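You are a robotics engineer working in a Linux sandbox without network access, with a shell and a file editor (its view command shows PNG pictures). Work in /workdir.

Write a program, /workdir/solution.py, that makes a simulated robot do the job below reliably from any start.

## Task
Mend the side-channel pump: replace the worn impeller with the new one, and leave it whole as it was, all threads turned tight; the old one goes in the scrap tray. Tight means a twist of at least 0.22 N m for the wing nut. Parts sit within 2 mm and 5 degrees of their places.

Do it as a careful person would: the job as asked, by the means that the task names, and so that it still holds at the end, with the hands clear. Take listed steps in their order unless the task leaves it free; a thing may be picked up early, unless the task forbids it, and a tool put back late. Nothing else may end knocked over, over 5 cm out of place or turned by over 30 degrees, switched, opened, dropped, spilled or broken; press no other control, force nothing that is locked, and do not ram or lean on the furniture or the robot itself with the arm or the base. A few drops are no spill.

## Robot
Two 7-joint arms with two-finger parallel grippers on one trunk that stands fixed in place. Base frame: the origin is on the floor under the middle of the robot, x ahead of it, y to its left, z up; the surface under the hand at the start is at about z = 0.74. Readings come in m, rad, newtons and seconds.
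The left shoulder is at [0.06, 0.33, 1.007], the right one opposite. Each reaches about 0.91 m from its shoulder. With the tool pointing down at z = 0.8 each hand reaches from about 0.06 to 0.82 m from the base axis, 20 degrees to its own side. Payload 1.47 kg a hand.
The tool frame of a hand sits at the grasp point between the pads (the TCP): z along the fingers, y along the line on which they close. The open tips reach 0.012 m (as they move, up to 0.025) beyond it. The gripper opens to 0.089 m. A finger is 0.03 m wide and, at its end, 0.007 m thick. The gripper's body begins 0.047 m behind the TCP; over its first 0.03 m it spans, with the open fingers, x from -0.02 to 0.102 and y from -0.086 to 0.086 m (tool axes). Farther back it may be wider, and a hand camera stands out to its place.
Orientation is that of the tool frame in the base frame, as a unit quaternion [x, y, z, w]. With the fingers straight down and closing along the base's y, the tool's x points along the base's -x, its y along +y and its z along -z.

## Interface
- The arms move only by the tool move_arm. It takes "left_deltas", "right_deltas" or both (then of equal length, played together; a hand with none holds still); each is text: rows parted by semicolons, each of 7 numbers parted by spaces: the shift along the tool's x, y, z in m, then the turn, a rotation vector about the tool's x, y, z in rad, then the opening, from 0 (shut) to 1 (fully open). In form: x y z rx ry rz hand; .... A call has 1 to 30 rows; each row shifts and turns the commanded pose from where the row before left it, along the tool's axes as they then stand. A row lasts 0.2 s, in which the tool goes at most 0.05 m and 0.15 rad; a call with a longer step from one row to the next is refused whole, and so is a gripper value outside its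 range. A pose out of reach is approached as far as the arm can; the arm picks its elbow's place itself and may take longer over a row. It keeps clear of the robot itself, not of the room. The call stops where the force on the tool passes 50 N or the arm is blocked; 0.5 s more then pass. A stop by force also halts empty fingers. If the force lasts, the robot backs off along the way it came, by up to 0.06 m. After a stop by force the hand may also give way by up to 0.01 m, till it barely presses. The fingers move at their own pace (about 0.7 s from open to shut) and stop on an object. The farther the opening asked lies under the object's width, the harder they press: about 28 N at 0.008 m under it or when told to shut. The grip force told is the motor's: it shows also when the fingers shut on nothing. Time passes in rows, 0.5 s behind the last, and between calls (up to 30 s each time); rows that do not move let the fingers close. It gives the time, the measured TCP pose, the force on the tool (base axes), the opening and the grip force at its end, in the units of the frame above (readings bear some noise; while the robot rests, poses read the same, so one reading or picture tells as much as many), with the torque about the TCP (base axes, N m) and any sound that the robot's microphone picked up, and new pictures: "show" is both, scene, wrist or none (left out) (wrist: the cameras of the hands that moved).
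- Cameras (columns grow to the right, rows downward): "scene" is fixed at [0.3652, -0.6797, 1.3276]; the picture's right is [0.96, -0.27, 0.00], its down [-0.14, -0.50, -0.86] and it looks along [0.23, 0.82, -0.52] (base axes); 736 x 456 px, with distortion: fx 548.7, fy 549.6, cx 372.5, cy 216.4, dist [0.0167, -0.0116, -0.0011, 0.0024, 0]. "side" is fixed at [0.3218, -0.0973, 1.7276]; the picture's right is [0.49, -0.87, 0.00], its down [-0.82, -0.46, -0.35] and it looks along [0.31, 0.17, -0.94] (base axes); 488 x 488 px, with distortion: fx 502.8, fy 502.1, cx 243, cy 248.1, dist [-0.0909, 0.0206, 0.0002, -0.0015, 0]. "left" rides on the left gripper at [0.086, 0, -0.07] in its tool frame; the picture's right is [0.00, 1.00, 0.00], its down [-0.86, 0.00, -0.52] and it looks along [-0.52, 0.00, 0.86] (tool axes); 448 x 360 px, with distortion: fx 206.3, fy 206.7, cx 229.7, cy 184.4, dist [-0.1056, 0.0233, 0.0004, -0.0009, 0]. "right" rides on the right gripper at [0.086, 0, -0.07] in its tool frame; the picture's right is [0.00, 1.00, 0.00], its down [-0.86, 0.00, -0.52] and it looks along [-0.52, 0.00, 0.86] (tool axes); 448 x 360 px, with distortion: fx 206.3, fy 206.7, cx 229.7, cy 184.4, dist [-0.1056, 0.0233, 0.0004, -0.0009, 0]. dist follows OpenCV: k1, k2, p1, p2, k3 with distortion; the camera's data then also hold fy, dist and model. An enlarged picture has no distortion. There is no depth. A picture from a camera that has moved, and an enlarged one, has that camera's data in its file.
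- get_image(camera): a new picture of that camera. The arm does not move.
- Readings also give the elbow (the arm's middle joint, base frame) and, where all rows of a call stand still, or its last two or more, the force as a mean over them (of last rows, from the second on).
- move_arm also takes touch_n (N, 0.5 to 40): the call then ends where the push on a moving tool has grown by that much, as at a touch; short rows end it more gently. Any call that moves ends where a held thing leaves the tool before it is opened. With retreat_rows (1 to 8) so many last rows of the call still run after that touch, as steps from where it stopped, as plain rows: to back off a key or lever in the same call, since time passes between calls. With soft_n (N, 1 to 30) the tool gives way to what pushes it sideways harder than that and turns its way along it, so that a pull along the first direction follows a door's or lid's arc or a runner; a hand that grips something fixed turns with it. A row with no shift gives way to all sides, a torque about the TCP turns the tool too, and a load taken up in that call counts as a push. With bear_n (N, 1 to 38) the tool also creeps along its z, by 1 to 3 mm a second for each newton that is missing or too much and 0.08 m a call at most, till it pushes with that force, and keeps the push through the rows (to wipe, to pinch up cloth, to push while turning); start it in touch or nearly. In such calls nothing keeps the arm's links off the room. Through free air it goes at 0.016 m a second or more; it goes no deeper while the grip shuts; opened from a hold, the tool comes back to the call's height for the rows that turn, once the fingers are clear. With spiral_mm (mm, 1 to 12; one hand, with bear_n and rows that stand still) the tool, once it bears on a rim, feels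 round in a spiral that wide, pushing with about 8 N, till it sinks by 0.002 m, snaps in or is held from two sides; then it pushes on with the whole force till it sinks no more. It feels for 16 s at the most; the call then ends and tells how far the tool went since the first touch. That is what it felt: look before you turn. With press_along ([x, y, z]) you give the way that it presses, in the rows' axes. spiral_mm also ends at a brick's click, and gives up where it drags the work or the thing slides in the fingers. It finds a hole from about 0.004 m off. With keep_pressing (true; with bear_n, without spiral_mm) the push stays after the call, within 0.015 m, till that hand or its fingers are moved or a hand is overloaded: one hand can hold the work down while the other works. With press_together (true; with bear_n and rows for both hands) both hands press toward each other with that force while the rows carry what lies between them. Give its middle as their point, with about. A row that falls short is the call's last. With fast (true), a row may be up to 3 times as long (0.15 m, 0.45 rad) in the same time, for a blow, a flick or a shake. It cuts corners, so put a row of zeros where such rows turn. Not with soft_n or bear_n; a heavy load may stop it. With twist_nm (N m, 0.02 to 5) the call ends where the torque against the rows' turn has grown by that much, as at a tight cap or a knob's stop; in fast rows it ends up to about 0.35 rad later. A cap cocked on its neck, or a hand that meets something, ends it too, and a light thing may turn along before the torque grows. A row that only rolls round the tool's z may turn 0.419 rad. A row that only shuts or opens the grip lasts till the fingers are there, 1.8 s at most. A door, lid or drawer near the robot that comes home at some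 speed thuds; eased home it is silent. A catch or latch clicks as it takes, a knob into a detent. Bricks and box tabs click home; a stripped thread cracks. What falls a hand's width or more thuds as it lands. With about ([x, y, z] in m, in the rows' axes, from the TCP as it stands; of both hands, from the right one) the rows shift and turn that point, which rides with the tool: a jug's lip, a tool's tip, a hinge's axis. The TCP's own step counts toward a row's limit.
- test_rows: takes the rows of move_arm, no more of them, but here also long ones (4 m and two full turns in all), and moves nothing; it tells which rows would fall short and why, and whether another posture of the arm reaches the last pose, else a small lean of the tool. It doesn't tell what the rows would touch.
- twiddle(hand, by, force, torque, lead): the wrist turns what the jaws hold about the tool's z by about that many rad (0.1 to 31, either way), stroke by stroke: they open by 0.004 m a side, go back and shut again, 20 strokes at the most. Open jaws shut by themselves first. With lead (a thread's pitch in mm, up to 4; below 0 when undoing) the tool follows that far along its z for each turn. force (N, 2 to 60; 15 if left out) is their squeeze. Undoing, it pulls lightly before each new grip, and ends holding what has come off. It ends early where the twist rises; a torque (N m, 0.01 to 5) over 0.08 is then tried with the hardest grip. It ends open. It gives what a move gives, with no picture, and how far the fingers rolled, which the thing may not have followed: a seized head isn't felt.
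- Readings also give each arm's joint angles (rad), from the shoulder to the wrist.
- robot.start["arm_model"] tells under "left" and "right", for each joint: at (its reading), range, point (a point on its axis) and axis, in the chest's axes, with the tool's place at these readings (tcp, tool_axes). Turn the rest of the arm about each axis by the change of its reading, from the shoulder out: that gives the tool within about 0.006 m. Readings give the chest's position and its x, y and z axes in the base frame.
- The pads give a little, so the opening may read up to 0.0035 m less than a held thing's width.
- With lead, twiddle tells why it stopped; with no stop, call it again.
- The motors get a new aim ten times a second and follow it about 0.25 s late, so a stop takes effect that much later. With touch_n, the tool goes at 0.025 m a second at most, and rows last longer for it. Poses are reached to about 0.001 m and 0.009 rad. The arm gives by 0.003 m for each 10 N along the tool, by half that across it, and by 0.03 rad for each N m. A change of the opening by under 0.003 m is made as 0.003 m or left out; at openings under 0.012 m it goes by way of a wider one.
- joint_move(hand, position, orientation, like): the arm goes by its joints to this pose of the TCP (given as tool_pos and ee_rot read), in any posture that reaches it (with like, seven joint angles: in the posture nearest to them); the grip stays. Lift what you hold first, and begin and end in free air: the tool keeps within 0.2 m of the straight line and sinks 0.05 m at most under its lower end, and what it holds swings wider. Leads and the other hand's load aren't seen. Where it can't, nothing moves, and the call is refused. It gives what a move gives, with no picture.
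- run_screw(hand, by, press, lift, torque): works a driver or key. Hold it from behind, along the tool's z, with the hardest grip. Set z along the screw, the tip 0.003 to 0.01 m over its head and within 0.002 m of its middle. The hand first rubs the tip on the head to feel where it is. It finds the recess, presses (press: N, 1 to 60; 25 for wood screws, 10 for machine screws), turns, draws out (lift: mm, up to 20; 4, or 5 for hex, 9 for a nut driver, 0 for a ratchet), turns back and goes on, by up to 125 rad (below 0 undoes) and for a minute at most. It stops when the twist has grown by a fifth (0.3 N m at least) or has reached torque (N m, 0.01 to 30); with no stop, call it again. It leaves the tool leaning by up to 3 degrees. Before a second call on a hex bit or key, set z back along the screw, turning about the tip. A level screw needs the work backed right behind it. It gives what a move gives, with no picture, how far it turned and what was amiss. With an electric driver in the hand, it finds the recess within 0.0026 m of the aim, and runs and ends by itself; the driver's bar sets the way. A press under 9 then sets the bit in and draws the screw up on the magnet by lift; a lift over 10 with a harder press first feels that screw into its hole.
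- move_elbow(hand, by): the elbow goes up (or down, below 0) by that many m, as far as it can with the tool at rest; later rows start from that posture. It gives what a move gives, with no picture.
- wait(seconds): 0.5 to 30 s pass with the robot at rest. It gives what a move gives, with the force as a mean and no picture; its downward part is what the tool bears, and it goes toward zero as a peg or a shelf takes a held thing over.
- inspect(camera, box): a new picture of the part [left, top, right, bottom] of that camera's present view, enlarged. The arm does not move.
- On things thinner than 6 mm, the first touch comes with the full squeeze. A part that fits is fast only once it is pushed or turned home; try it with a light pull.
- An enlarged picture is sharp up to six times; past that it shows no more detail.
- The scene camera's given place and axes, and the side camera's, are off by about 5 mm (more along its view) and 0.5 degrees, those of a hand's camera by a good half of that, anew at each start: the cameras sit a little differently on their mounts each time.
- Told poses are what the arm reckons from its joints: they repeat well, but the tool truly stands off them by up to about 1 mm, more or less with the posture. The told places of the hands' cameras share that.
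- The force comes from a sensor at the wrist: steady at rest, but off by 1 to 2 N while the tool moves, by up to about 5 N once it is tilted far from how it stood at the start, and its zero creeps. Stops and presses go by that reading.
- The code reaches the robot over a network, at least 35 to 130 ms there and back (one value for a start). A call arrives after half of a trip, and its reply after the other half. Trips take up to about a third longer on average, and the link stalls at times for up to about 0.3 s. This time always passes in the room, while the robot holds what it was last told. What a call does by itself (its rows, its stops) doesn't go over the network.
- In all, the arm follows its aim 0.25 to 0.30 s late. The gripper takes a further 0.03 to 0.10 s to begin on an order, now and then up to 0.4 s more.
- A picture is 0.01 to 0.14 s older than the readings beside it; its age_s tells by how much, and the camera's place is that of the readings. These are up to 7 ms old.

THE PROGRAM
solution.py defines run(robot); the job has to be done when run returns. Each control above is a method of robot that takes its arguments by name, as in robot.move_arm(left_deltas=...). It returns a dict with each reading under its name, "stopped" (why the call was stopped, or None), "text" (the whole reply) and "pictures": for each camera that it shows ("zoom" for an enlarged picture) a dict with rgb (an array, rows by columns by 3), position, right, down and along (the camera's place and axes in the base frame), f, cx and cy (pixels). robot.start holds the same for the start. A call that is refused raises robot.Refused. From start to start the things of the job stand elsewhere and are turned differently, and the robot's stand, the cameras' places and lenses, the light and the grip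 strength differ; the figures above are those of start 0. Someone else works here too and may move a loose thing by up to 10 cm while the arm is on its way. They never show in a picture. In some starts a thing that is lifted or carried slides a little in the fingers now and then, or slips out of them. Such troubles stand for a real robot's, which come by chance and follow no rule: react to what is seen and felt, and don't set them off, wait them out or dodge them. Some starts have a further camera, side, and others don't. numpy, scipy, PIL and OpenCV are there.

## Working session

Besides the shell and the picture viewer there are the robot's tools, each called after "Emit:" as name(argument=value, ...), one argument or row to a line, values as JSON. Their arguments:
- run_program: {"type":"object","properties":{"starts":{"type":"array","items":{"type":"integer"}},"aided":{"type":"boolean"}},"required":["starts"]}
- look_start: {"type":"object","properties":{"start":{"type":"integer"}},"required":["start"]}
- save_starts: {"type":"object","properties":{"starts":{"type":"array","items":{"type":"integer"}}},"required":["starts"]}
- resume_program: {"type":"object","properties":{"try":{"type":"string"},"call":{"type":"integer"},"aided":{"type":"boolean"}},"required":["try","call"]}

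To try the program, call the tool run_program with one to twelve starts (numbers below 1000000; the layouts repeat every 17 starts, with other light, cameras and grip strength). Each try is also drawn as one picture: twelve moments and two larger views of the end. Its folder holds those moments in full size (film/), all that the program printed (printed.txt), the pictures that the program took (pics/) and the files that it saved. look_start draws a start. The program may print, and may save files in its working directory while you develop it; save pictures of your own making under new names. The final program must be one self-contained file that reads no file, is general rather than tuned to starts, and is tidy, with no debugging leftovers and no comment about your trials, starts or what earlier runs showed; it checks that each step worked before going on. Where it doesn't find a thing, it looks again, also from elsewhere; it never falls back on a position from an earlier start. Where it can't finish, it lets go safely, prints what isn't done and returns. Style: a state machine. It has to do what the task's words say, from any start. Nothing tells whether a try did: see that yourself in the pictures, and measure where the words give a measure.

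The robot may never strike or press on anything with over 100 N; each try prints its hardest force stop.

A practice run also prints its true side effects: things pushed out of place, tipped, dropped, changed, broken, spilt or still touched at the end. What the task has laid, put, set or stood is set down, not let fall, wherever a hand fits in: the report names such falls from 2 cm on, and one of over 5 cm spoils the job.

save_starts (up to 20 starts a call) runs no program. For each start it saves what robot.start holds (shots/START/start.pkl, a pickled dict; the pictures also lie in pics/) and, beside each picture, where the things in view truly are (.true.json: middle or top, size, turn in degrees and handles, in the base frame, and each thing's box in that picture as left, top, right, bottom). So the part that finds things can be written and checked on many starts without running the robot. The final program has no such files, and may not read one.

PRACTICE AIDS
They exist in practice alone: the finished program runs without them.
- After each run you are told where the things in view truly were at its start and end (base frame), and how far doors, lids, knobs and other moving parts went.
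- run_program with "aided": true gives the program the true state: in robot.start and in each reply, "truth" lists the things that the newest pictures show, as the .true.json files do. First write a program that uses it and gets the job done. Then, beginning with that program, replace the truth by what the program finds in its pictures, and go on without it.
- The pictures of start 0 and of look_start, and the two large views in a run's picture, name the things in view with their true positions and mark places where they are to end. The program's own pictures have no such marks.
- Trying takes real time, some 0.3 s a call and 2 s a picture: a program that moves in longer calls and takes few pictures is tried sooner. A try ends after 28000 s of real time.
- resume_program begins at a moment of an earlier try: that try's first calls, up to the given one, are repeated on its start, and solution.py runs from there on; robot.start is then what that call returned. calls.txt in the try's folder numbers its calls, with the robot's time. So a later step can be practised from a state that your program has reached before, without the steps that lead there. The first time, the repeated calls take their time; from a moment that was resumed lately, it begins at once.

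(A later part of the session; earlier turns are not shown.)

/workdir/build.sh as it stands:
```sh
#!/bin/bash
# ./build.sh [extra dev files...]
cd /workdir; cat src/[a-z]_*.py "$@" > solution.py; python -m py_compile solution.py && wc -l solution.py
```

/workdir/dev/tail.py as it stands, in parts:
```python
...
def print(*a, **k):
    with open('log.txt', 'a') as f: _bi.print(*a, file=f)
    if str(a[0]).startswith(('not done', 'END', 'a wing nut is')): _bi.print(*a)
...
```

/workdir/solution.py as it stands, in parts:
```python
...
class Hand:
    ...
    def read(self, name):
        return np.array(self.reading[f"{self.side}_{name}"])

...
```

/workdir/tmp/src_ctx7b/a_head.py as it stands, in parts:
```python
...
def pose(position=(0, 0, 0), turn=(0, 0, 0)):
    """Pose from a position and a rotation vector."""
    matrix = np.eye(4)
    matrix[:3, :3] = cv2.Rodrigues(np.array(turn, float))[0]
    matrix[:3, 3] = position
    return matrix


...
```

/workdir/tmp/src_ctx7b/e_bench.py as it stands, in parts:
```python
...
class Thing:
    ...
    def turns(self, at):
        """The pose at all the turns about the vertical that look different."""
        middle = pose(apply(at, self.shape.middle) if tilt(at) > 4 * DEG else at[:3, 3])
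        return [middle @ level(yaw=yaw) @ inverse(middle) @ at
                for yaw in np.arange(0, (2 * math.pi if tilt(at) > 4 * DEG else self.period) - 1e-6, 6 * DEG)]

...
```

```bash
cd /workdir; cat src/e_bench.py
```

```text
# ---------------------------------------------------------------- the things on the bench

# A way to hold a part: the width in the jaws and how far it may differ, the tool's pose in the part's
# frame, and the cost of having to put the part down and take it anew before it can be fitted.
Grip = collections.namedtuple("Grip", "width slack tool detour")


def righting_cost(tool):
    """How little a grip helps to set a part upright."""
    return 6 * tipping(inverse(tool), 68 * DEG)[1] ** 0.7


def axis_grip(width, z, yaw, pitch=0, slide=0, past=0):
    """A grip given in mm and degrees. The jaws close to `width` on the part's axis at the height z,
    turned by `yaw` about that axis and by `pitch` about their own line, which brings the camera up.
    The fingers stand `slide` to the camera's side of that point and reach `past` it.
    """
    tool = (pointing((0, 0, z * MM), yaw * DEG) @ pose(turn=(0, pitch * DEG, 0))
            @ pose((slide * MM, 0, past * MM - fingertip(width * MM))))
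    return Grip(width * MM, 4 * MM, tool, 4 + righting_cost(tool) if pitch else 0)


def boss_grips(width, z, yaws=range(0, 360, 10)):
    """Grips of a round boss from above, with the fingertips at the height z; the straight ones first."""
    return [axis_grip(width, z + 9 * abs(math.sin(pitch * DEG)), yaw, pitch, 6 * np.sign(pitch))
            for pitch in (0, 12, -12, 24, -24) for yaw in yaws]


def pinches(shape, at):
    """Grips of any two facing spots of a shape as it lies. They get a hemmed-in part into the open."""
    for yaw, pitch in itertools.product(range(0, 360, 15), (0, 30, -30)):
        frame = inverse(at) @ pointing(apply(at, shape.middle), yaw * DEG) @ pose(turn=(0, pitch * DEG, 0))
        points = apply(inverse(frame), shape.points)
        for slide, depth in itertools.product((-11, 0, 11), (6, 10, 14, 18)):
            tips = np.array([slide * MM, 0, points[:, 2].min() + depth * MM])
            between = points[(abs(points[:, 0] - tips[0]) < 0.016) & (points[:, 2] < tips[2])] - tips
            if not len(between):
                continue
            low, high = between[:, 1].min(), between[:, 1].max()
            spots = np.array([between[abs(between[:, 1] - side) < MM].mean(0) for side in (low, high)])
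            skew = math.atan2(np.linalg.norm((spots[1] - spots[0])[::2]), high - low)
            inset = min(0.015 - abs(spots[:, 0]).max(), -spots[:, 2].max(), 5 * MM)
            if skew < 30 * DEG and inset > 2 * MM and 3 * MM < high - low < 0.066:
                tool = frame @ pose(tips + (0, (low + high) / 2, -fingertip(high - low)))
                yield Grip(high - low, 0.4 * (high - low), tool, 11 + 5 * skew - 700 * inset + righting_cost(tool))


FLANGE_GRIPS = [axis_grip(85, 3, yaw, 145, 0, 6) for yaw in (90, 270)]
IMPELLER_GRIPS = (boss_grips(24, 16)
                  + [axis_grip(24, 29.5, yaw, pitch, 0, 6) for yaw in range(0, 360, 15) for pitch in (90, -90)]
                  + [axis_grip(62.5, 6.7, yaw, pitch, 0, 6) for yaw in range(15, 360, 30)
                     for pitch in (45, 70, 110, 135, 160, -45, -160)])
NUT_GRIPS = (boss_grips(17, 2.5, (0, 180))
             + [axis_grip(17, 5, yaw, pitch, 8 * np.sign(pitch), 3)
                for yaw in (0, 180) for pitch in (60, 90, -60, -90)]
             + [axis_grip(38.8, 16, yaw, *way) for yaw in (90, 270)
                for way in ((107, -4, 3.3), (119, 0, 4.5), (135, 7, 2.5), (-119, 0, 4.5),
                            *((pitch, 0, 5) for pitch in (-80, -45, -12, 12, 35, 60, 80, 160)))])


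class Thing:
    """Something on the bench, with the pose in which it was last seen or left."""

    def __init__(self, name, shape, period, tint, tint_spread):
        self.name, self.shape, self.period = name, shape, period * DEG
        self.tint, self.tint_spread = np.array(tint), np.array(tint_spread)
        self.at = self.seat = self.twin = None
        self.tilts = ()

    def has_tint(self, tints):
        return np.linalg.norm((tints - self.tint) / self.tint_spread, axis=-1) < 1

    def is_twin(self, at):
        return self.twin is not None and np.linalg.norm(at[:3, 3] - self.twin.at[:3, 3]) < 0.012

    def turns(self, at):
        """The pose at all the turns about the vertical that look different."""
        middle = pose(apply(at, self.shape.middle) if tilt(at) > 4 * DEG else at[:3, 3])
        return [middle @ level(yaw=yaw) @ inverse(middle) @ at
                for yaw in np.arange(0, (2 * math.pi if tilt(at) > 4 * DEG else self.period) - 1e-6, 6 * DEG)]

    def tumbles(self, place, floor):
        """Poses over a place, all round, in which the thing may have come to lie on a floor."""
        poses = []
        for angle, roll in itertools.product(self.tilts, np.arange(6) * self.period / 6):
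            lying = pose(turn=(angle * DEG, 0, 0)) @ level(yaw=roll) @ pose(-self.shape.middle)
            middle = (*place[:2], floor - self.shape.lowest(lying))
            poses += [level(middle, yaw * DEG) @ lying for yaw in range(0, 360, 12)]
        return poses

    def seen_at(self, at):
        """Note a pose, as the one of its look-alikes that is turned least from the last."""
        if self.at is not None:
            alikes = [at @ level(yaw=yaw) for yaw in np.arange(0, 2 * math.pi - 1e-6, self.period)]
            at = min(alikes, key=lambda alike: np.linalg.norm(turn_between(self.at, alike)))
        self.at = at

    def in_line(self, at):
        """Whether a pose is on the axis of the thing's seat in the pump."""
        return self.seat is not None and apart(at, self.seat) < 3 * MM and tilt(at) < 4 * DEG


class Part(Thing):
    """A part of the pump. Its foot meets a stud or the shaft at the height `entry`; `tilts` are
    the angles by which it may lie tipped after a fall; at `most_pitch` the wrist of a hand that
    sets it up again is still clear of the bench.
    """

    def __init__(self, *thing, grips, entry, tilts, most_pitch):
        super().__init__(*thing)
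        self.grips, self.entry, self.tilts, self.most_pitch = grips, BENCH + entry * MM, tilts, most_pitch * DEG

    def seated(self):
        return self.in_line(self.at) and abs(self.at[2, 3] - self.seat[2, 3]) < 2.5 * MM

    def in_place(self):
        """Whether the part is seated and turned as its seat is, give or take some vanes."""
        return self.seated() and abs(wrapped(heading(self.at) - heading(self.seat), VANE_STEP)) < 4 * DEG

    def below(self, at):
        """Where to look first for the part, once it has left the fingers at this pose."""
        return level((*at[:2, 3], self.seat[2, 3] if self.in_line(at) else BENCH), heading(at))


# ---------------------------------------------------------------- finding, taking and putting down

REST = np.array((0.58, 0.48))
LOOKOUT_Z = BENCH + 0.23
LOOKOUTS = np.array([(0.56, 0.10), (0.46, -0.05), (0.46, 0.32), (0.62, 0.32), (0.46, -0.25), (0.62, -0.22)])
PUMP_TILES = [(x, y, 0.04) for x in (-0.04, 0.04) for y in (-0.07, 0, 0.07)]
PUMP_FLOORS = BENCH + np.array([7, 33, 59]) * MM


class Bench:
    """The two hands and the things they work on."""

    def __init__(self, robot):
        self.hands = [Hand(robot, "left"), Hand(robot, "right")]
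        self.worker = self.chosen = self.hands[0]
        orange, grey = ((0.80, -0.92), (0.25, 0.40)), ((0.25, 0.03), (0.15, 0.18))
        self.pump = Thing("pump", CLOSED_PUMP, 360, *orange)
        self.tray = Thing("scrap tray", TRAY_SHAPE, 180, (1.30, -0.07), (0.50, 0.25))
        lid = dict(entry=STUD_TOP, tilts=(6, 18, 32, 48, 160, 178), most_pitch=80)
        self.cover = Part("cover", COVER_SHAPE, 180, *orange, grips=boss_grips(36, 21.5) + FLANGE_GRIPS, **lid)
        self.plate = Part("port plate", PLATE_SHAPE, 180, *grey, grips=boss_grips(42, 8) + FLANGE_GRIPS, **lid)
        wheel = dict(grips=IMPELLER_GRIPS, entry=SHAFT_TOP, tilts=(10, 35, 60, 90, 143, 175), most_pitch=72)
        self.worn = Part("worn impeller", IMPELLER_SHAPE, 60, (0.46, -0.18), (0.20, 0.22), **wheel)
        self.new = Part("new impeller", IMPELLER_SHAPE, 60, (0.46, -0.83), (0.20, 0.38), **wheel)
        self.nuts = [Part("wing nut", NUT_SHAPE, 180, *grey, grips=NUT_GRIPS, entry=STUD_TOP,
                          tilts=(10, 35, 62, 90, 119, 150, 178), most_pitch=68) for _ in STUDS]
        self.nuts[0].twin, self.nuts[1].twin = self.nuts[::-1]
        self.things = [self.pump, self.tray, self.cover, self.plate, self.worn, self.new, *self.nuts]
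        self.overviews = []
        self.misses = []

    # ---- sharing the work

    @staticmethod
    def rest(hand):
        """Move a hand out of the way, to its own side."""
        place = REST * (1, hand.sign)
        if np.linalg.norm(hand.tool[:2, 3] - place) > 0.02:
            hand.travel(hand.over(place, LOOKOUT_Z, hand.easy_wind()))
        if hand.contorted():
            hand.take_posture(hand.tool)

    def hand_for(self, place, z=TRAVEL_Z):
        """The hand for a place: the worker at the pump, else the chosen one if it reaches, else the nearer."""
        if self.pump.at is not None and np.linalg.norm(self.pump.at[:2, 3] - place[:2]) < 0.1:
            return self.worker
        if self.chosen.reaches(self.chosen.over(place, z)):
            return self.chosen
        return min(self.hands, key=lambda hand: np.linalg.norm(hand.shoulder[:2] - place[:2]))

    def use(self, hand):
        for other in self.hands:
            if other is not hand or (hand.contorted() and not hand.part):
                self.rest(other)
        return hand

    # ---- what lies where

    def others(self, thing):
        return [other for other in self.things if other is not thing and other.at is not None]

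    def scenery(self, thing):
        return [(other.shape, other.at) for other in self.others(thing)]

    def in_tray(self, at):
        return self.tray.at is not None and (abs((inverse(self.tray.at) @ at)[:2, 3]) < (0.056, 0.066)).all()

    def at_pump(self, part, at):
        """Whether a pose puts a part on the pump or close by it."""
        return part.shape.gap(at, self.pump.shape, self.pump.at) < 0.01

    # ---- finding

    def hover(self, place, z=TRAVEL_Z, wind=None):
        """Bring an empty, open hand over a place, rolled as little as it takes to see well."""
        hand = self.use(self.hand_for(place, z))
        if wind is None:
            wind = EASY_WIND if hand.wound() < math.pi else 2 * math.pi - EASY_WIND
        hand.travel(hand.over(place, z, wind), FULL_OPENING)
        return hand

    def close_views(self, thing, near):
        """Close pictures of a pose, one at a time, first from the side on which the least is in the way."""
        middle = apply(near, thing.shape.middle)
        z = max(TRAVEL_Z, middle[2] + 1.3 * thing.shape.radius)
        hand = self.hand_for(middle, z)

        def bother(wind):
            tool = hand.over(middle, z, wind)
            seen = in_sight(apply(near, thing.shape.core), (tool @ hand.camera)[:3, 3], self.scenery(thing))
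            return abs(wind - hand.wound()) + 2 * self.strain(hand, tool) - 20 * seen.mean()

        for wind in sorted(np.array([35, 125, 235, 325]) * DEG, key=bother):
            yield self.hover(middle, z, wind).look(middle, thing.shape.radius + 0.015)

    def grounded(self, thing, at, eye):
        """The pose, slid along the line of sight onto the bench or the tray's floor; None if the
        thing has to be resting on something else.
        """
        floor = BENCH + (4 * MM if thing is not self.tray and self.in_tray(at) else 0)
        if tilt(at) < 4 * DEG:
            at = level(at[:3, 3], heading(at))
        sight, drop = at[:3, 3] - eye, floor - thing.shape.lowest(at)
        at = pose(sight * drop / sight[2]) @ at
        sunk = any(thing.shape.gap(at, *other) < -3 * MM for other in self.scenery(thing))
        return at if abs(drop) < (3 * MM if sunk else 0.012) else None

    def sight(self, thing, near):
        """Look closely for a thing near a pose. Note its pose and tell True if it is there."""
        shape, views = thing.shape, self.close_views(thing, near)
        view = next(views)
        at = view.recognise(thing, near, 0.02, LOOSE, [max(BENCH, shape.lowest(near))])
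        if view.likeness(thing, at) < GOOD_MATCH:
            return False
        standing = self.grounded(thing, at, view.eye) if tilt(at) < 4 * DEG else None
        if standing is not None:
            at = fit([view], shape, standing, STANDING)
        elif not thing.in_line(at):
            second = next(views)
            poses = at, second.best_fit(shape, [at], 0.012, LOOSE)
            likeness = view.likeness(thing, poses[0]), second.likeness(thing, poses[1])
            if sum(likeness) < GOOD_MATCH + SURE_MATCH:
                return False
            at = poses[np.argmax(likeness)]
            middle = crossing((view, second), [apply(each, shape.middle) for each in poses])
            at = pose(middle - apply(at, shape.middle)) @ at
            lying = self.grounded(thing, at, (view.eye + second.eye) / 2)
            at = at if lying is None else lying
        thing.seen_at(at)
        return True

    def overlook(self, place):
        """Take a wide picture from high over a place; returns the hand that took it."""
        hand = self.hover(place, LOOKOUT_Z)
        self.overviews.append(hand.look())
        return hand

    def may_lie(self, thing, view, place):
        """Whether a place is within reach, and is not one of the drawings on the leaflet behind the pump."""
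        if place[0] < 0.2 or all(hand.lean_needed(hand.over(place, LOOKOUT_Z)) > 35 * DEG for hand in self.hands):
            return False
        if self.pump.at is None or place[0] < self.pump.at[0, 3] + 0.07:
            return True
        around = ring(thing.shape.radius + 0.008, 0, sides=32) + (*place[:2], BENCH)
        return view.bare_share(around[in_sight(around, view.eye, view.screens + self.scenery(thing))]) > 0.5

    def patches(self, thing):
        """Places in the last wide picture that have the thing's colour and aren't on other, larger things."""
        view = self.overviews[-1]
        screens = view.screens + [(shape, at) for shape, at in self.scenery(thing) if shape is not NUT_SHAPE]
        places = (view.on_plane(pixel, BENCH + thing.shape.middle[2]) for pixel in view.patches(thing))
        return itertools.islice((place for place in places if self.may_lie(thing, view, place)
                                 and in_sight(place[None], view.eye, screens)[0]), 5)

    def spots(self, thing, hand, places, floors=(BENCH,)):
        """The poses at which the thing seems to lie round these places, the likeliest first."""
        found = []
        for place in places:
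            view = hand.look(place, thing.shape.radius + 0.03)
            foot = view.on_plane(view.project(place)[0], floors[0] + thing.shape.middle[2])
            at = view.recognise(thing, level((*foot[:2], floors[0])), 0.04, STANDING, floors)
            if self.may_lie(thing, view, at[:3, 3]):
                found.append((view.likeness(thing, at), at))
                if found[-1][0] > SURE_MATCH:
                    break
        return [at for likeness, at in sorted(found, key=lambda pair: -pair[0]) if likeness > POOR_MATCH]

    def search(self, thing, start):
        """Poses at which the thing may lie: round a start, on the pump, and from one lookout after the other."""
        hand = self.overlook(np.array([min(start[0], 0.62), start[1]]))
        yield from self.spots(thing, hand, self.patches(thing))
        if thing.tilts and thing.at is not None:
            tiles = sorted(apply(self.pump.at, PUMP_TILES), key=lambda tile: np.linalg.norm(tile - start))
            for wind in (35 * DEG, 215 * DEG):
                yield from self.spots(thing, self.hover(self.pump.at[:3, 3], BENCH + 0.18, wind), tiles, PUMP_FLOORS)
        for place in sorted(LOOKOUTS, key=lambda place: np.linalg.norm(place - start[:2])):
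            hand = self.overlook(place)
            yield from self.spots(thing, hand, self.patches(thing))

    def locate(self, thing):
        """Find a thing: where it was last, or else round about."""
        if thing.at is not None and self.sight(thing, thing.at):
            return
        start = self.worker.tool if thing.at is None else thing.at
        if not any(self.sight(thing, at) for at in self.search(thing, start[:3, 3])):
            raise Trouble(f"the {thing.name} wasn't found")

    @staticmethod
    def measure_in_hand(hand):
        """See how the held part lies in the fingers."""
        part = hand.part
        view = hand.look(apply(hand.tool @ hand.held, part.shape.middle), part.shape.radius + 0.004)
        tool = hand.tool
        at = fit([view], part.shape, tool @ hand.held, IN_JAWS, tool)
        if view.match(part.shape, at) < SURE_MATCH:
            swings = [tool @ nudged(hand.held, np.array([0, 0, slide * MM, 0, swing * DEG, spin * DEG]))
                      for slide in (0, 5) for swing in range(-24, 25, 8) for spin in (-10, 0, 10)]
            fits = [fit([view], part.shape, swing, IN_JAWS, tool) for swing in view.sweep(part.shape, swings, 0.01)]
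            at = max([at, *fits], key=lambda at: view.match(part.shape, at))
        if part.shape is IMPELLER_SHAPE:
            at = max((at, at @ level(yaw=VANE_STEP)), key=lambda at: view.match(BORE_SHAPE, at))
        if view.match(part.shape, at) < POOR_MATCH:
            return False
        hand.held = inverse(tool) @ at
        return True

    # ---- taking

    def gaps(self, tool, opening, part):
        """How near the gripper comes to the things other than the part."""
        gripper = gripper_shape(round(opening, 3))
        return np.array([gripper.gap(tool, *other) for other in self.scenery(part)])

    @staticmethod
    def strain(hand, tool):
        """How far a pose is from the easy ones, which keep the camera on the robot's side."""
        wind = hand.wind(tool)
        if not LEAST_WIND < wind < MOST_WIND:
            return 1000.0
        return abs(min(wind, 2 * math.pi - wind) - EASY_WIND)

    def best_grip(self, hand, part, goal):
        """The grip, and the play of the open jaws, that suit how the part lies and where it is to go."""

        def effort(grip, play):
            tool = part.at @ grip.tool
            if slant(tool) > MOST_SLANT:
                return math.inf
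            misses = sum(apart(tool, miss) < 0.015 and np.linalg.norm(turn_between(tool, miss)) < 0.4
                         for miss in self.misses)
            return (grip.detour + 1.5 * slant(tool) + 8 * hand.lean_needed(tool) + 5 * misses - 80 * play
                    + self.strain(hand, tool) + 0.15 * abs(hand.wind(tool) - hand.wound())
                    + (0 if goal is None else min(self.strain(hand, goal @ grip.tool), 4)))

        def risk(grip, play):
            tool = part.at @ grip.tool
            sunk = min(0, gripper_shape(round(grip.width, 3)).lowest(tool) - BENCH + 1.5 * MM,
                       *self.gaps(tool, grip.width, part))
            near = np.maximum(0, 7 * MM - self.gaps(tool, grip.width + play, part))
            return (0.2 * near @ near + 2 * sunk ** 2) / MM ** 2

        options = itertools.product([*part.grips, *pinches(part.shape, part.at)], (0.020, 0.010))
        best, least = None, 500
        for cost, option in sorted(((effort(*option), option) for option in options), key=lambda pair: pair[0]):
            if cost < least and cost + risk(*option) < least:
                best, least = option, cost + risk(*option)
        if best is None:
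            raise Trouble(f"the {part.name} can't be gripped as it lies")
        return best

    def take(self, hand, part, goal=None):
        """Grip a part that has just been seen, and lift it. Tell whether it is held squarely."""
        grip, play = self.best_grip(self.use(hand), part, goal)
        tool = part.at @ grip.tool
        self.misses.append(tool)
        tool = lifted(hand.leant_out(tool), 0.015 * hand.lean_needed(tool))
        before = hand.aloft(tool @ pose((0, 0, min(-0.02, (TRAVEL_Z - tool[2, 3]) / tool[2, 2]))))
        hand.travel(before, grip.width + play)
        if hand.move(tool, 0.005, touch_n=6) and hand.tool[2, 3] > tool[2, 3] + 3 * MM:
            hand.move(before)
            raise Trouble(f"the fingers met something on their way to the {part.name}")
        hand.set_jaws(0.0)
        if abs(hand.opening - grip.width) > grip.slack:
            hand.set_jaws(grip.width + play)
            hand.move(before)
            raise Trouble(f"the fingers didn't close on the {part.name}")
        hand.part, hand.held = part, inverse(hand.tool) @ part.at
        hand.held[1, 3] = inverse(grip.tool)[1, 3]
        self.lift_off(hand)
        self.misses.clear()
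        return not grip.detour and hand.askew() < 5 * DEG

    def lift_off(self, hand):
        """If the held part is at the pump, draw it up, clear of the studs or the shaft."""
        part = hand.part
        if not self.at_pump(part, hand.tool @ hand.held):
            return
        way = hand.tool[:3, 2] / hand.tool[2, 2] if slant(hand.tool) > 20 * DEG else UP
        for _ in range(4):
            rise = max(0.0, part.entry + 4 * MM - hand.lowest(hand.tool))
            if not hand.move(hand.leant_out(pose(rise * way) @ hand.tool), 0.005, touch_n=15):
                return
            hand.shift(np.array([*np.clip(0.2 * MM * hand.force[:2], -MM, MM), -MM]))
        hand.release()
        raise Trouble(f"the {part.name} sticks")

    # ---- putting down

    def free_spots(self, hand, hands):
        """Bare pieces of bench that suit the held part and that these hands reach, from the pump outward."""
        part = hand.part
        room = max(0.03, float(np.linalg.norm(part.shape.corners[:, :2], axis=1).max())) + 0.028
        spots = np.array([(x, y, BENCH) for x in np.arange(0.33, self.pump.at[0, 3], 0.015)
                          for y in np.arange(-0.3, 0.5, 0.015)])
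        for shape, at in self.scenery(part):
            spots = spots[shape.clearance(apply(inverse(at), spots + 0.005 * UP)) > room]
        disc = np.vstack([ring(share * (room - 0.005), 0, sides=16) for share in (0.2, 0.5, 0.75, 1)])
        tried = []
        for spot in sorted(spots, key=lambda spot: np.linalg.norm(spot - self.pump.at[:3, 3] + (0.05, 0, 0))):
            tool = hand.standing(spot)
            if (all(other.reaches(other.over(spot, TRAVEL_Z + 0.08)) for other in hands) and hand.reaches(tool)
                    and all(np.linalg.norm(spot - other) > room for other in tried)
                    and self.gaps(tool, hand.opening + 0.02, part).min() > 0.012
                    and any(view.bare_share(spot + disc) == 1 for view in self.overviews)):
                tried.append(spot)
                yield spot

    @staticmethod
    def set_down(hand, place):
        """Lower the held part onto a place and let it go; tell False if something is in the way."""
        tool = hand.leant_out(hand.standing(place))
        tool = lifted(tool, place[2] - hand.lowest(tool))
        hand.travel(tool)
        hand.move(hand.leant_out(lifted(tool, 0.042)), 0.02)
        hand.move(lifted(tool, -0.008), 0.005, touch_n=3)
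        if hand.tool[2, 3] > tool[2, 3] + 0.010:
            return False
        hand.release()
        return True

    def park(self, hand, taker=None):
        """Put the held part down on a free piece of the bench, where another hand may take it over."""
        spots = self.free_spots(hand, [hand, taker or hand])
        if not any(self.set_down(hand, spot) for spot in itertools.islice(spots, 4)):
            raise Trouble(f"the {hand.part.name} couldn't be put down")

    def bring(self, part, hand, goal=None):
        """Get a part that has just been seen squarely into this hand, by way of the bench if need be."""
        self.chosen = hand
        for _ in range(5):
            holder = self.hand_for(part.at[:3, 3])
            if self.take(holder, part, goal if holder is hand else None) and holder is hand:
                return
            self.park(holder, hand)
            self.locate(part)
        raise Trouble(f"the {part.name} can't be got squarely into the {hand.side} hand")
```

```bash
cd /workdir; cat src/f_job.py
```

```text
# ---------------------------------------------------------------- the job

TIGHT = 0.42          # N m, well over the 0.22 N m that is asked
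RAMP = 0.7            # N m for each rad that a nut is turned on once it bears on the cover
FREE_RUN = 5.7 * MM   # how far a nut that has just taken can be run down without meeting the cover
NUT_OPENING = 0.047   # lets the wings pass between the pads
HUB_GRIP, WING_GRIP = (2.5 * MM, 17 * MM), (13 * MM, 4 * MM)   # height of the tips, width in the jaws
UNDO, SCREW_ON = -1, 1
TRIES = 8


class State(enum.Enum):
    """The steps of the job, in their order."""
    SURVEY = "find the pump, the tray and the new impeller"
    CALIBRATE = "measure the pump and the hand's camera"
    UNDO_NUTS = "take the wing nuts off"
    LIFT_COVER = "take the cover off"
    LIFT_PLATE = "take the port plate off"
    SCRAP_WORN = "put the worn impeller in the scrap tray"
    FIT_NEW = "put the new impeller on the shaft"
    FIT_PLATE = "put the port plate back"
    FIT_COVER = "put the cover back"
    RUN_NUTS_ON = "screw the wing nuts on"
    TIGHTEN = "tighten the wing nuts"
    DONE = "done"


class Repair:
    """The state machine. A state ends in the next one, or raises Trouble and is entered again;
    each one starts from what it sees, so that it picks up after a slip or a moved thing.
    """

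    def __init__(self, robot):
        self.robot = robot
        self.bench = Bench(robot)
        self.state = State.SURVEY
        self.nuts_left = []

    @property
    def hand(self):
        return self.bench.worker

    def run(self):
        troubles = 0
        while self.state is not State.DONE and troubles < TRIES:
            self.bench.chosen = self.hand
            try:
                following = getattr(self, self.state.name.lower())()
                if following is not self.state:
                    print(f"done: {self.state.value}")
                self.state, troubles = following, 0
            except (Trouble, self.robot.Refused) as trouble:
                print(f"trouble: {trouble}")
                troubles += 1
                self.empty_hands()
        for hand in self.bench.hands:
            self.attempt(self.bench.rest, hand)
        if self.state is not State.DONE:
            steps = list(State)
            print("not done:", "; ".join(step.value for step in steps[steps.index(self.state):-1]))

    def attempt(self, action, *arguments, **options):
        try:
            action(*arguments, **options)
        except (Trouble, self.robot.Refused) as trouble:
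            print(f"trouble: {trouble}")

    def empty_hands(self):
        """Put down what is held, and loosen the fingers."""
        for hand in self.bench.hands:
            if hand.part:
                self.attempt(self.bench.lift_off, hand)
            if hand.part:
                self.attempt(self.bench.park, hand)
            if hand.part:
                self.attempt(hand.move, lifted(hand.tool, BENCH - hand.tool[2, 3]), 0.01, touch_n=4)
            if hand.part:
                hand.let_go()
            if hand.jaws == 0:
                self.attempt(hand.set_jaws, max(NUT_OPENING, hand.opening + 0.015))

    def with_each_nut(self, action, state, following):
        """Deal with one more nut; go on to the following state after the last."""
        self.nuts_left = self.nuts_left or list(self.bench.nuts)
        action(self.nuts_left[0])
        self.nuts_left.pop(0)
        return state if self.nuts_left else following

    # ---- the states

    def survey(self):
        bench = self.bench
        left, right = bench.hands
        self.attempt(right.take_posture, right.over(REST * (1, -1), LOOKOUT_Z))
        left.take_posture(left.over(LOOKOUTS[0], LOOKOUT_Z))
        for place in LOOKOUTS[:3]:
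            hand = bench.overlook(place)
            for thing in (bench.pump, bench.new, bench.tray):
                if thing.at is None:
                    thing.at = next(iter(bench.spots(thing, hand, bench.patches(thing))), None)
        bench.locate(bench.pump)
        bench.worker = min(bench.hands, key=lambda hand: np.linalg.norm(hand.shoulder - bench.pump.at[:3, 3]))
        return State.CALIBRATE

    def calibrate(self):
        """Fit the camera's mount to pictures of the pump from all round, then place the seats."""
        bench, pump = self.bench, self.bench.pump
        middle = apply(pump.at, CLOSED_PUMP.middle)
        self.hand.mount, views, poses = np.zeros(6), [], []
        for rise, wind in ((0.07, 35), (0, 35), (0, 125), (0, 215), (0.07, 215), (0, 305)):
            view = bench.hover(middle, TRAVEL_Z + rise, wind * DEG).look(middle, 0.075)
            at = view.best_fit(CLOSED_PUMP, [pump.at], 0.015, STANDING)
            views.append(view)
            poses.append(at)
        mount, at = fit_mount(views, CLOSED_PUMP, poses)
        if np.median([view.match(CLOSED_PUMP, at) for view in views]) < GOOD_MATCH:
            bench.locate(pump)
            raise Trouble("the pictures of the pump don't agree")
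        self.hand.mount = mount
        pump.at, pump.shape = level((*at[:2, 3], BENCH), heading(at)), OPEN_PUMP
        for part, z in ((bench.cover, COVER_Z), (bench.plate, PLATE_Z), (bench.worn, IMPELLER_Z)):
            part.at = part.seat = lifted(pump.at, z * MM)
        for nut, y in zip(bench.nuts, STUDS):
            nut.at = pump.at @ level((0, y * MM, NUT_Z * MM))
        return State.UNDO_NUTS

    def undo_nuts(self):
        return self.with_each_nut(self.take_nut_off, State.UNDO_NUTS, State.LIFT_COVER)

    def lift_cover(self):
        self.bench.locate(self.bench.cover)
        self.put_aside(self.bench.cover)
        return State.LIFT_PLATE

    def lift_plate(self):
        self.bench.locate(self.bench.plate)
        self.put_aside(self.bench.plate)
        return State.SCRAP_WORN

    def scrap_worn(self):
        bench, worn, tray = self.bench, self.bench.worn, self.bench.tray
        if tray.at is None:
            bench.locate(tray)
        hand = bench.chosen = bench.hand_for(tray.at[:3, 3])
        bench.locate(worn)
        if not bench.in_tray(worn.at):
            bench.bring(worn, hand)
            self.lay_in_tray(hand)
            bench.locate(worn)
            bench.locate(tray)
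        if not bench.in_tray(worn.at):
            raise Trouble("the worn impeller isn't in the tray")
        return State.FIT_NEW

    def fit_new(self):
        if self.bench.new.seat is None:
            self.measure_shaft()
        self.put_in(self.bench.new)
        return State.FIT_PLATE

    def fit_plate(self):
        self.put_in(self.bench.plate)
        return State.FIT_COVER

    def fit_cover(self):
        self.put_in(self.bench.cover)
        return State.RUN_NUTS_ON

    def run_nuts_on(self):
        return self.with_each_nut(self.run_nut_on, State.RUN_NUTS_ON, State.TIGHTEN)

    def tighten(self):
        return self.with_each_nut(self.tighten_nut, State.TIGHTEN, State.DONE)

    # ---- cover, plate and impellers

    def put_aside(self, part):
        """Put a part that has just been seen on the bench, unless it stands there already."""
        bench = self.bench
        if part.at[2, 3] > BENCH + MM or tilt(part.at) > 4 * DEG or bench.at_pump(part, part.at):
            hand = bench.hand_for(part.at[:3, 3])
            bench.take(hand, part)
            bench.park(hand, self.hand)

    def lay_in_tray(self, hand):
        """Look at the tray past the held part, and set that down in its middle."""
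        bench, tray = self.bench, self.bench.tray
        middle = apply(tray.at, TRAY_SHAPE.middle)
        hand.travel(hand.over(middle, BENCH + 0.17, hand.easy_wind()))
        view = hand.look(middle, 0.19, past_part=True)
        guesses = [pose((x, y, 0)) @ at for at in tray.turns(tray.at) for x in (-0.06, 0, 0.06) for y in (-0.06, 0, 0.06)]
        at = view.best_fit(TRAY_SHAPE, guesses, 0.04, STANDING)
        tray.at = at if view.likeness(tray, at) > POOR_MATCH else None
        if tray.at is None or not bench.set_down(hand, tray.at[:3, 3] + 4 * MM * UP):
            tray.at = None
            raise Trouble("the tray isn't where it was")

    def measure_shaft(self):
        """See that the housing is empty, and which way the shaft's flats stand."""
        bench, pump = self.bench, self.bench.pump
        top = apply(pump.at, SHAFT_SHAPE.middle)
        view = bench.hover(top).look(top, 0.02)
        at = view.best_fit(SHAFT_SHAPE, bench.new.turns(pump.at), 0.003, STANDING)
        if view.match(SHAFT_SHAPE, at) < GOOD_MATCH:
            raise Trouble("the bare shaft isn't seen")
        bench.new.seat = level(pump.at[:3, 3] + IMPELLER_Z * MM * UP, heading(at))

    def put_in(self, part):
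        bench = self.bench
        bench.locate(part)
        if not part.in_place():
            bench.bring(part, self.hand, None if part is bench.new else part.seat)
            self.insert(part)
            bench.locate(part)
        if not part.in_place():
            raise Trouble(f"the {part.name} doesn't sit in its place")

    def line_up(self, seat, height):
        """Hold the part on a seat's axis, its foot at this height."""
        hand = self.hand
        hand.settle(lifted(seat, height - seat[2, 3]) @ inverse(hand.held))

    def check_hold(self):
        if not self.bench.measure_in_hand(self.hand) or self.hand.askew() > 7 * DEG:
            raise Trouble(f"the {self.hand.part.name} lies badly in the fingers")

    def insert(self, part):
        """Lower the held part over the studs or the shaft onto its seat, and let it go."""
        hand = self.hand

        def nearest_seat():
            if part is not self.bench.new:
                return part.seat
            return min((part.seat @ level(yaw=k * part.period) for k in range(6)),
                       key=lambda seat: self.bench.strain(hand, seat @ inverse(hand.held))
                       + 0.3 * abs(hand.wind(seat @ inverse(hand.held)) - hand.wound()))

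        hand.travel(nearest_seat() @ inverse(hand.held))
        for feel_round in (False, False, True):
            self.check_hold()
            self.line_up(nearest_seat(), part.entry + 3 * MM)
            if self.lower(part, feel_round):
                return hand.release()
            self.bench.lift_off(hand)
        raise Trouble(f"the {part.name} doesn't go in")

    def lower(self, part, feel_round):
        """Go down, giving way to sideways pushes; tell whether the part came to its seat."""
        hand = self.hand

        def gap():
            return (hand.tool @ hand.held)[2, 3] - part.seat[2, 3]

        unloaded = hand.force
        for push in (6, 9, 12):
            hand.move(lifted(hand.tool, -gap() - 5 * MM), 0.003, touch_n=push)
            if gap() < 2.5 * MM:
                return True
            hand.shift(np.zeros(3))
            hand.shift(np.array([*np.clip(0.25 * MM * (hand.force - unloaded)[:2], -MM, MM), 0]))
        if feel_round:
            hand.play([hand.row()] * 3, bear_n=10, spiral_mm=3)
        return gap() < 2.5 * MM

    # ---- the wing nuts

    def see_on_stud(self, nut):
        """Look for a nut on its stud, and tell whether it is there. The first look places the stud."""
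        if nut.seat is not None and not nut.in_line(nut.at):
            return False
        middle = apply(nut.at, NUT_SHAPE.middle)
        view = self.bench.hover(middle).look(middle, 0.028)
        at = view.best_fit(NUT_SHAPE, nut.turns(nut.at), 0.008, STANDING if nut.seat is None else LOOSE)
        if view.match(NUT_SHAPE, at) < GOOD_MATCH:
            return False
        if nut.seat is None:
            nut.seat = at
        if nut.in_line(at):
            nut.at = level((*nut.seat[:2, 3], at[2, 3]), heading(at))
        return nut.in_line(at)

    def wind_left(self, wind, way):
        """How far the wrist can still roll from this wind, the given way."""
        return wind - LEAST_WIND if way * self.hand.sign > 0 else MOST_WIND - wind

    def reach_for(self, nut, grip, way):
        """Bring the open fingers round a nut on its stud, rolled back for a long stroke.
        Returns the rows that take out the last error and shut them.
        """
        hand = self.hand
        tools = [nut.at @ pointing((0, 0, grip[0] + fingertip(grip[1])), yaw) for yaw in (0, math.pi)]
        tool = max(tools, key=lambda tool: self.wind_left(hand.wind(tool), way)
                   if LEAST_WIND - 2 * DEG < hand.wind(tool) < MOST_WIND + 2 * DEG else 0)
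        hand.jaws = NUT_OPENING
        hand.play([hand.row()] + hand.rows_to_roll(hand.sign * (hand.wound() - hand.wind(tool))))
        if np.linalg.norm(hand.tool[:3, 3] - tool[:3, 3]) > 0.015:
            hand.move(tool, 0.015)
        rows = hand.rows_to(tool, 0.015)
        hand.jaws = 0.0
        return rows + [hand.row()], hand.wind(tool)

    def note_turn(self, nut, angle):
        """Follow a turn of the nut in the fingers, which is positive when it is screwed on."""
        z = max(nut.seat[2, 3], nut.at[2, 3] - PITCH * angle / (2 * math.pi))
        nut.at = level((*nut.seat[:2, 3], z), heading(self.hand.tool))

    def check_grip(self, grip):
        if abs(self.hand.opening - grip[1]) > 4 * MM:
            raise Trouble("the fingers didn't close on the wing nut")

    def stroke(self, nut, grip, way):
        """Give a nut half a turn, or as much of it as the wrist can, and keep hold."""
        hand = self.hand
        rows, wind = self.reach_for(nut, grip, way)
        angle = way * min(math.pi, self.wind_left(wind, way))
        jammed = hand.play(rows + hand.rows_to_roll(angle, PITCH * angle / (2 * math.pi)), touch_n=20)
        self.check_grip(grip)
        self.note_turn(nut, hand.sign * (wind - hand.wound()))
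        if jammed:
            raise Trouble("a wing nut doesn't turn freely")

    def comes_off(self, nut):
        """Pull lightly at the nut in the fingers. If the thread holds it, ease off again."""
        hand = self.hand
        height, force = hand.tool[2, 3], min(0.5, hand.force[2])
        hand.shift(4 * MM * UP)
        if hand.tool[2, 3] > height + 1.5 * MM and hand.force[2] > force - 2.5:
            if not hand.part:
                hand.part, hand.held = nut, inverse(nut.grips[0].tool)
            return True
        hand.play([hand.row((0, 0, 4 * MM))])
        return False

    def take_if_loose(self, nut):
        """Grip a nut that sits high on its stud, and lift it unless the thread holds it."""
        self.hand.play(self.reach_for(nut, HUB_GRIP, SCREW_ON)[0])
        self.check_grip(HUB_GRIP)
        self.comes_off(nut)

    def take_nut_off(self, nut):
        if not self.see_on_stud(nut):
            if nut.seat is None:
                raise Trouble("a wing nut isn't seen on its stud")
            self.bench.locate(nut)
        if not nut.in_line(nut.at):
            return self.put_aside(nut)
        if nut.seated():
            self.stroke(nut, WING_GRIP, UNDO)
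        else:
            self.take_if_loose(nut)
        for _ in range(20):
            if self.hand.part:
                return self.bench.park(self.hand)
            self.stroke(nut, HUB_GRIP, UNDO)
            if nut.at[2, 3] > nut.entry - 2 * MM:
                self.comes_off(nut)
        raise Trouble("a wing nut doesn't come off")

    def start_thread(self, nut):
        """Set the held nut on its stud and turn it until a light pull shows that the thread took."""
        hand = self.hand
        wind = LEAST_WIND + 200 * DEG if hand.sign > 0 else MOST_WIND - 200 * DEG
        hand.travel(hand.over(nut.seat[:3, 3], wind=wind))
        for dx, dy in ((0, 0), (0, 0), (1, 0), (-1, 0), (0, 1), (0, -1)):
            self.check_hold()
            place = nut.seat[:3, 3] + (dx * MM, dy * MM, 0)
            self.line_up(hand.upright(place, wind), nut.entry + 3 * MM)
            hand.move(lifted(hand.tool, -8 * MM), 0.0015, touch_n=3)
            foot = hand.tool @ hand.held
            turning = [foot @ level((0, 0, -PITCH * angle / (2 * math.pi)), -angle) @ inverse(hand.held)
                       for angle in np.linspace(0, 200 * DEG, 26)]
            hand.play([hand.row((0, 0, 1.2 * MM))] + hand.rows_along(turning), twist_nm=0.25)
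            if not self.comes_off(nut):
                hand.let_go()
                nut.at = level(nut.seat[:3, 3] + (FREE_RUN + 0.6 * MM) * UP, heading(nut.at))
                return
        raise Trouble("a wing nut's thread doesn't take")

    def run_nut_on(self, nut):
        """Screw a nut down until it is just short of the cover."""
        hand = self.hand
        if not self.see_on_stud(nut):
            self.bench.locate(nut)
        if nut.in_line(nut.at):
            self.take_if_loose(nut)
        else:
            self.bench.bring(nut, hand)
        free_run = nut.at[2, 3] - nut.seat[2, 3] - 1.5 * MM
        if hand.part:
            self.start_thread(nut)
            free_run = FREE_RUN
        for _ in range(int(free_run / (PITCH / 2))):
            self.stroke(nut, WING_GRIP, SCREW_ON)
        hand.set_jaws(NUT_OPENING)

    def turn_tight(self, nut):
        """Turn a nut by its wings, in ever smaller steps, until it is tight or the wrist goes no further.
        Returns the twist that the wrist feels.
        """
        hand = self.hand
        rows, wind = self.reach_for(nut, WING_GRIP, SCREW_ON)
        unloaded = hand.read("wrist_torque")[2]
        hand.play(rows)
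        self.check_grip(WING_GRIP)
        twist, step = 0.0, 3 * DEG
        while twist < TIGHT and step < self.wind_left(hand.wound(), SCREW_ON) and hand.opening < 0.008:
            hand.play(hand.rows_to_roll(step, PITCH * step / (2 * math.pi), 0.15))
            twist = hand.read("wrist_torque")[2] - unloaded
            if twist > TIGHT - 0.1:
                twist = hand.twist(4) - unloaded
            step = max(4 * DEG, (TIGHT - max(0.0, twist)) / RAMP)
        self.note_turn(nut, hand.sign * (wind - hand.wound()))
        hand.set_jaws(NUT_OPENING)
        return twist

    def tighten_nut(self, nut):
        if not self.see_on_stud(nut):
            self.run_nut_on(nut)
        for _ in range(8):
            twist = self.turn_tight(nut)
            if twist >= TIGHT:
                break
        if twist < 0.75 * TIGHT:
            raise Trouble("a wing nut doesn't get tight")
        if not (self.see_on_stud(nut) and nut.seated()):
            raise Trouble("a wing nut isn't down on the cover")
        print(f"a wing nut is tight at {twist:.2f} N m")


def run(robot):
    Repair(robot).run()
```

```bash
cd /workdir; ./build.sh; awk 'length > 120 {print FILENAME": "FNR": "length}' src/*.py; python -m pyflakes solution.py 2>&1 | head; python - <<'E'
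import re,ast
s=open('/workdir/solution.py').read()
t=ast.parse(s)
names=set()
for n in ast.walk(t):
    if isinstance(n,(ast.FunctionDef,ast.ClassDef)): names.add(n.name)
for n in t.body:
    if isinstance(n,ast.Assign):
        for x in ast.walk(n):
            if isinstance(x,ast.Name) and isinstance(x.ctx,ast.Store): names.add(x.id)
for n in sorted(names):
    c=len(re.findall(r'\b'+n+r'\b',s))
    if c<2: print(n,c)
E
cat dev/tail.py; cat tmp/cfg.py; cat dev/sum.sh
```

```text
1661 solution.py
src/f_job.py: 191: 122
python3.13: No module named pyflakes
calibrate 1
fit_cover 1
fit_new 1
fit_plate 1
lift_cover 1
lift_plate 1
run_nuts_on 1
scrap_worn 1
survey 1
undo_nuts 1


# ================= dev logging
import pickle, os, time as _time, inspect as _insp
np.set_printoptions(precision=2, suppress=True, linewidth=200)
DEV = dict(n=0, views=0, t0=_time.time(), truth={})
import builtins as _bi
def print(*a, **k):
    with open('log.txt', 'a') as f: _bi.print(*a, file=f)
    if str(a[0]).startswith(('not done', 'END', 'a wing nut is')): _bi.print(*a)
def _fmt(at): return 'None' if at is None else f'{(at[:3,3]*1e3).round(1)} y{heading(at)/DEG:.1f} t{tilt(at)/DEG:.1f}'
import sys as _sys
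def _who():
    f = _sys._getframe(2); out = []
    while f and len(out) < 3:
        if f.f_code.co_name not in ('new', 'move', '<lambda>', 'attempt', '<genexpr>', '_inject'): out.append(f.f_code.co_name)
        f = f.f_back
    return '<'.join(out[:2])
class _Robot:
    def __init__(s, r): s.r = r; s.Refused = r.Refused; s.start = r.start
    def __getattr__(s, name):
        f = getattr(s.r, name)
        def call(**kw):
            if _time.time() - DEV['t0'] > globals().get('REAL_CAP', 4200): raise SystemExit('dev time cap')
            DEV['n'] += 1; out = f(**kw); DEV['last'] = out; DEV['time'] = out.get('time', DEV.get('time'))
            if 'truth' in out and name == 'inspect': DEV['truth'] = out['truth']
            if name == 'inspect': DEV['pic'] = out['pictures']['zoom']
            extra = [l for l in out['text'].split('\n') if not l.startswith(('stops so far','time','left_','right_','chest','left joints','right joints','zoom'))]
            extra = [e for e in extra if 'as was asked' not in e]
            if name in ('joint_move', 'move_elbow'): print('      *', DEV['n'], name, kw['hand'], np.array(out[kw['hand']+'_joint angles']))
            if extra and name != 'inspect': print('      !', DEV['n'], name, [e.split('; the commanded')[0][:150] for e in extra])
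            return out
        return call
def _wrap(cls, name, after):
    old = getattr(cls, name)
    def new(self, *a, **k):
        r = old(self, *a, **k); after(self, r, *a, **k); return r
    setattr(cls, name, new)
def _play(h, r, rows, **k):
    t = h.tool; y, lean = yaw_and_lean(t)
    print(f"    #{DEV['n']} {DEV['time']} {h.side[0]} {_who()} n{len(rows)} p{(t[:3,3]*1e3).round(1)} u{h.wound()/DEG:.1f} l{np.linalg.norm(lean)/DEG:.1f} F{h.force} Tz{h.read('wrist_torque')[2]} w{h.opening*1e3:.1f} e{h.elbow_swing()*1e3:.0f} j{h.read('joint angles')[:3].round(1)}", 'STOP' if r else '')
_wrap(Hand, 'play', _play)
def _look(h, v, *a, **k):
    DEV['views'] += 1; v.id = DEV['views']; p = dict(DEV['pic']); t = h.tool
    p.update(tcp=t[:3,3], R=t[:3,:3], w=h.opening, mount=h.mount, bench=h.bench_tint, truth=DEV['truth'] or None)
    pickle.dump(p, open(f'v{v.id:03d}.pkl', 'wb')); print(f"   view {v.id} #{DEV['n']} {h.side} {_who()} j{h.read('joint angles')}")
_wrap(Hand, 'look', _look)
_names = {id(v): k for k, v in list(globals().items()) if isinstance(v, Shape)}
def _match(v, r, shape, at):
    if _sys._getframe(2).f_code.co_name not in ('<lambda>', 'likeness') and not DEV.get('quiet'): print(f"     match v{getattr(v,'id',0)} {_names.get(id(shape))} {_fmt(at)} = {r:.2f}")
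_wrap(View, 'match', _match)
def _like(v, r, thing, at):
    t = v.tints_at(apply(at, thing.shape.core))
    tr = [(x['centre'], x['yaw'], x['tilt']) for x in (DEV['truth'] or []) if 'centre' in x and thing.name in x['name']]
    print(f"     like v{v.id} {thing.name} {_fmt(at)} = {r:.2f} (m {v.match(thing.shape, at):.2f} share {thing.has_tint(t).mean() if len(t) else 0:.2f} tint {np.median(t,0) if len(t) else 0})", tr or '')
_mih = Bench.measure_in_hand
def _inhand(hand):
    r = _mih(hand); print('     IN HAND', r, hand.part.name, (hand.held[:3,3]*1e3).round(2), 'askew %.1f' % (hand.askew()/DEG)); return r
Bench.measure_in_hand = staticmethod(_inhand)
def _tr(thing): return [(x['centre'], x['yaw'], x['tilt']) for x in (DEV['truth'] or []) if 'centre' in x and thing.name in x['name']]
def _sight(b, r, thing, near): print('   SIGHT', thing.name, r, *((_fmt(thing.at), 'mid', (apply(thing.at, thing.shape.middle)*1e3).round(1), 'low %.1f' % (thing.shape.lowest(thing.at)*1e3)) if r else ()), _tr(thing))
_wrap(Bench, 'sight', _sight)
def _grip(b, r, hand, part, goal):
    g, play = r; t = part.at @ g.tool; h = inverse(g.tool)
    print(f'   GRIP {part.name} {hand.side} w{g.width*1e3:.0f} pitch {math.atan2(h[0,2], -h[2,2])/DEG:.0f} det {g.detour:.1f} play {play*1e3:.0f} slant {slant(t)/DEG:.0f} wind {hand.wind(t)/DEG:.0f} lean {hand.lean_needed(t)/DEG:.0f} gap {b.gaps(t, g.width+play, part).min()*1e3:.1f}')
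_wrap(Bench, 'best_grip', _grip)
def _rec(v, r, thing, near, *a, **k):
    DEV['quiet'] = True; l = v.likeness(thing, r); print(f"     recog v{v.id} {thing.name} {_fmt(r)} = {l:.2f} (m {v.match(thing.shape, r):.2f})"); DEV['quiet'] = False
_wrap(View, 'recognise', _rec)
# injected drops
import random, zlib
_play0 = Hand.play
def _inject(h, rows, **k):
    p = globals().get('DROP_P', {}).get(h.part.name if h.part else None, 0)
    if p and 'rng' not in DEV: DEV['rng'] = random.Random(zlib.crc32(h.lens['rgb'].tobytes()) + globals().get('DROP_SEED', 0)); DEV['dropped'] = []
    key = (id(h.part), DEV.get('state'))
    if p and 'twist_nm' not in k and 'bear_n' not in k and DEV['dropped'].count(key) < globals().get('DROP_MOST', 1) and h.askew() < 0.3:
        for i, r in enumerate(rows):
            length = np.linalg.norm(r[:3])
            if length > 0.0045 and DEV['rng'].random() < p * min(1, length / 0.015):
                DEV['dropped'].append(key); w = (h.opening + 0.012) / FULL_OPENING
                rows = rows[:i] + [(*r[:6], w) for r in rows[i:i + 2]]; print(f'   INJECT {h.part.name} row {i} {_who()}')
                part = h.part; h.part = None; _play0(h, rows, **k); h.part = part
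                raise Trouble(f'the {h.let_go().name} slipped out of the fingers (injected)')
    return _play0(h, rows, **k)
Hand.play = _inject
def _cal(s, r): print('   MOUNT', s.hand.mount*1e3, _fmt(s.bench.pump.at))
_wrap(Repair, 'calibrate', _cal)
def _tw(h, r, n): print(f'     twist {n} {r:.3f}')
_wrap(Hand, 'twist', _tw)
def _snap(rep, tag):
    b = rep.bench
    st = dict(things=[(t.at, getattr(t, 'seat', None)) for t in b.things], hands=[(h.mount, h.bench_tint) for h in b.hands], worker=b.hands.index(b.worker), nuts=[b.nuts.index(n) for n in rep.nuts_left], overviews=[v.id for v in b.overviews], pump_open=b.pump.shape is OPEN_PUMP, state=tag, n=DEV['n'], views=DEV['views'])
    pickle.dump(st, open(f"state_{DEV['n']:04d}_{tag}.pkl", 'wb'))
for _s in list(State)[:-1]:
    def _mk(name):
        old = getattr(Repair, name)
        def new(self):
            if name == globals().get('STOP_AT'): return State.DONE
            print(f"== {name} call {DEV['n']} t={DEV.get('time')} real {_time.time()-DEV['t0']:.0f}"); _snap(self, name); DEV['state'] = name; return old(self)
        setattr(Repair, name, new)
    _mk(_s.name.lower())
RESUME = globals().get('RESUME')
def _resume(r):
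    st, views = pickle.loads(RESUME)
    start = r.r.wait(seconds=0.5); start['pictures'] = {s: r.r.get_image(camera=s)['pictures'][s] for s in ('left', 'right')}
    r.start = start; rep = Repair(r); b = rep.bench; DEV['n'] = st['n'] + 3; DEV['views'] = st['views']
    for t, (at, seat) in zip(b.things, st['things']):
        t.at = at
        if isinstance(t, Part): t.seat = seat
    for h, (m, bt) in zip(b.hands, st['hands']): h.mount, h.bench_tint, h.jaws = m, bt, h.opening
    b.worker = b.hands[st['worker']]; rep.nuts_left = [b.nuts[i] for i in st['nuts']]
    if st.get('pump_open', True): b.pump.shape = OPEN_PUMP
    for i, p in views.items():
        T = np.eye(4); T[:3,:3] = p['R']; T[:3,3] = p['tcp']
        v = View(p, p['mount'], [(gripper_shape(round(p['w'], 3)), T)], p['bench']); v.id = i; b.overviews.append(v); pickle.dump(p, open(f'v{i:03d}.pkl', 'wb'))
    rep.state = State[st['state'].upper()]
    return rep
def run(robot):
    r = _Robot(robot); rep = _resume(r) if RESUME else Repair(r)
    rep.run(); print('END', DEV['n'], DEV['time'], 'real', round(_time.time()-DEV['t0']))

DROP_P = {'wing nut': 0.09, 'cover': 0.05, 'port plate': 0.05, 'worn impeller': 0.04, 'new impeller': 0.06}
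DROP_MOST = 1
DROP_SEED = 7
#!/bin/bash
# one line per trouble for all tries of a run number
for d in runs/$1_*; do f=$d/log.txt; [ -f $f ] || f=$d/printed.txt
echo "${d#runs/}: $(grep -E '^==|^trouble|^not done|^END' $f | awk '/^==/{s=$2; next} /^trouble/{t=substr($0,10); gsub(/the /,"",t); sub(/ out of fingers/,"",t); sub(/injected/,"inj",t); printf "[%s: %s] ", s, substr(t,1,60); next} {printf "%s ", substr($0,1,40)}')"; done
```

```bash
cd /workdir; python - <<'E'
p='src/f_job.py'
s=open(p).read()
old="        guesses = [pose((x, y, 0)) @ at for at in tray.turns(tray.at) for x in (-0.06, 0, 0.06) for y in (-0.06, 0, 0.06)]\n"
new="        guesses = [pose((x, y, 0)) @ at for at in tray.turns(tray.at)\n                   for x, y in itertools.product((-0.06, 0, 0.06), repeat=2)]\n"
assert old in s
open(p,'w').write(s.replace(old,new))
E
./build.sh
```

```text
1662 solution.py
```

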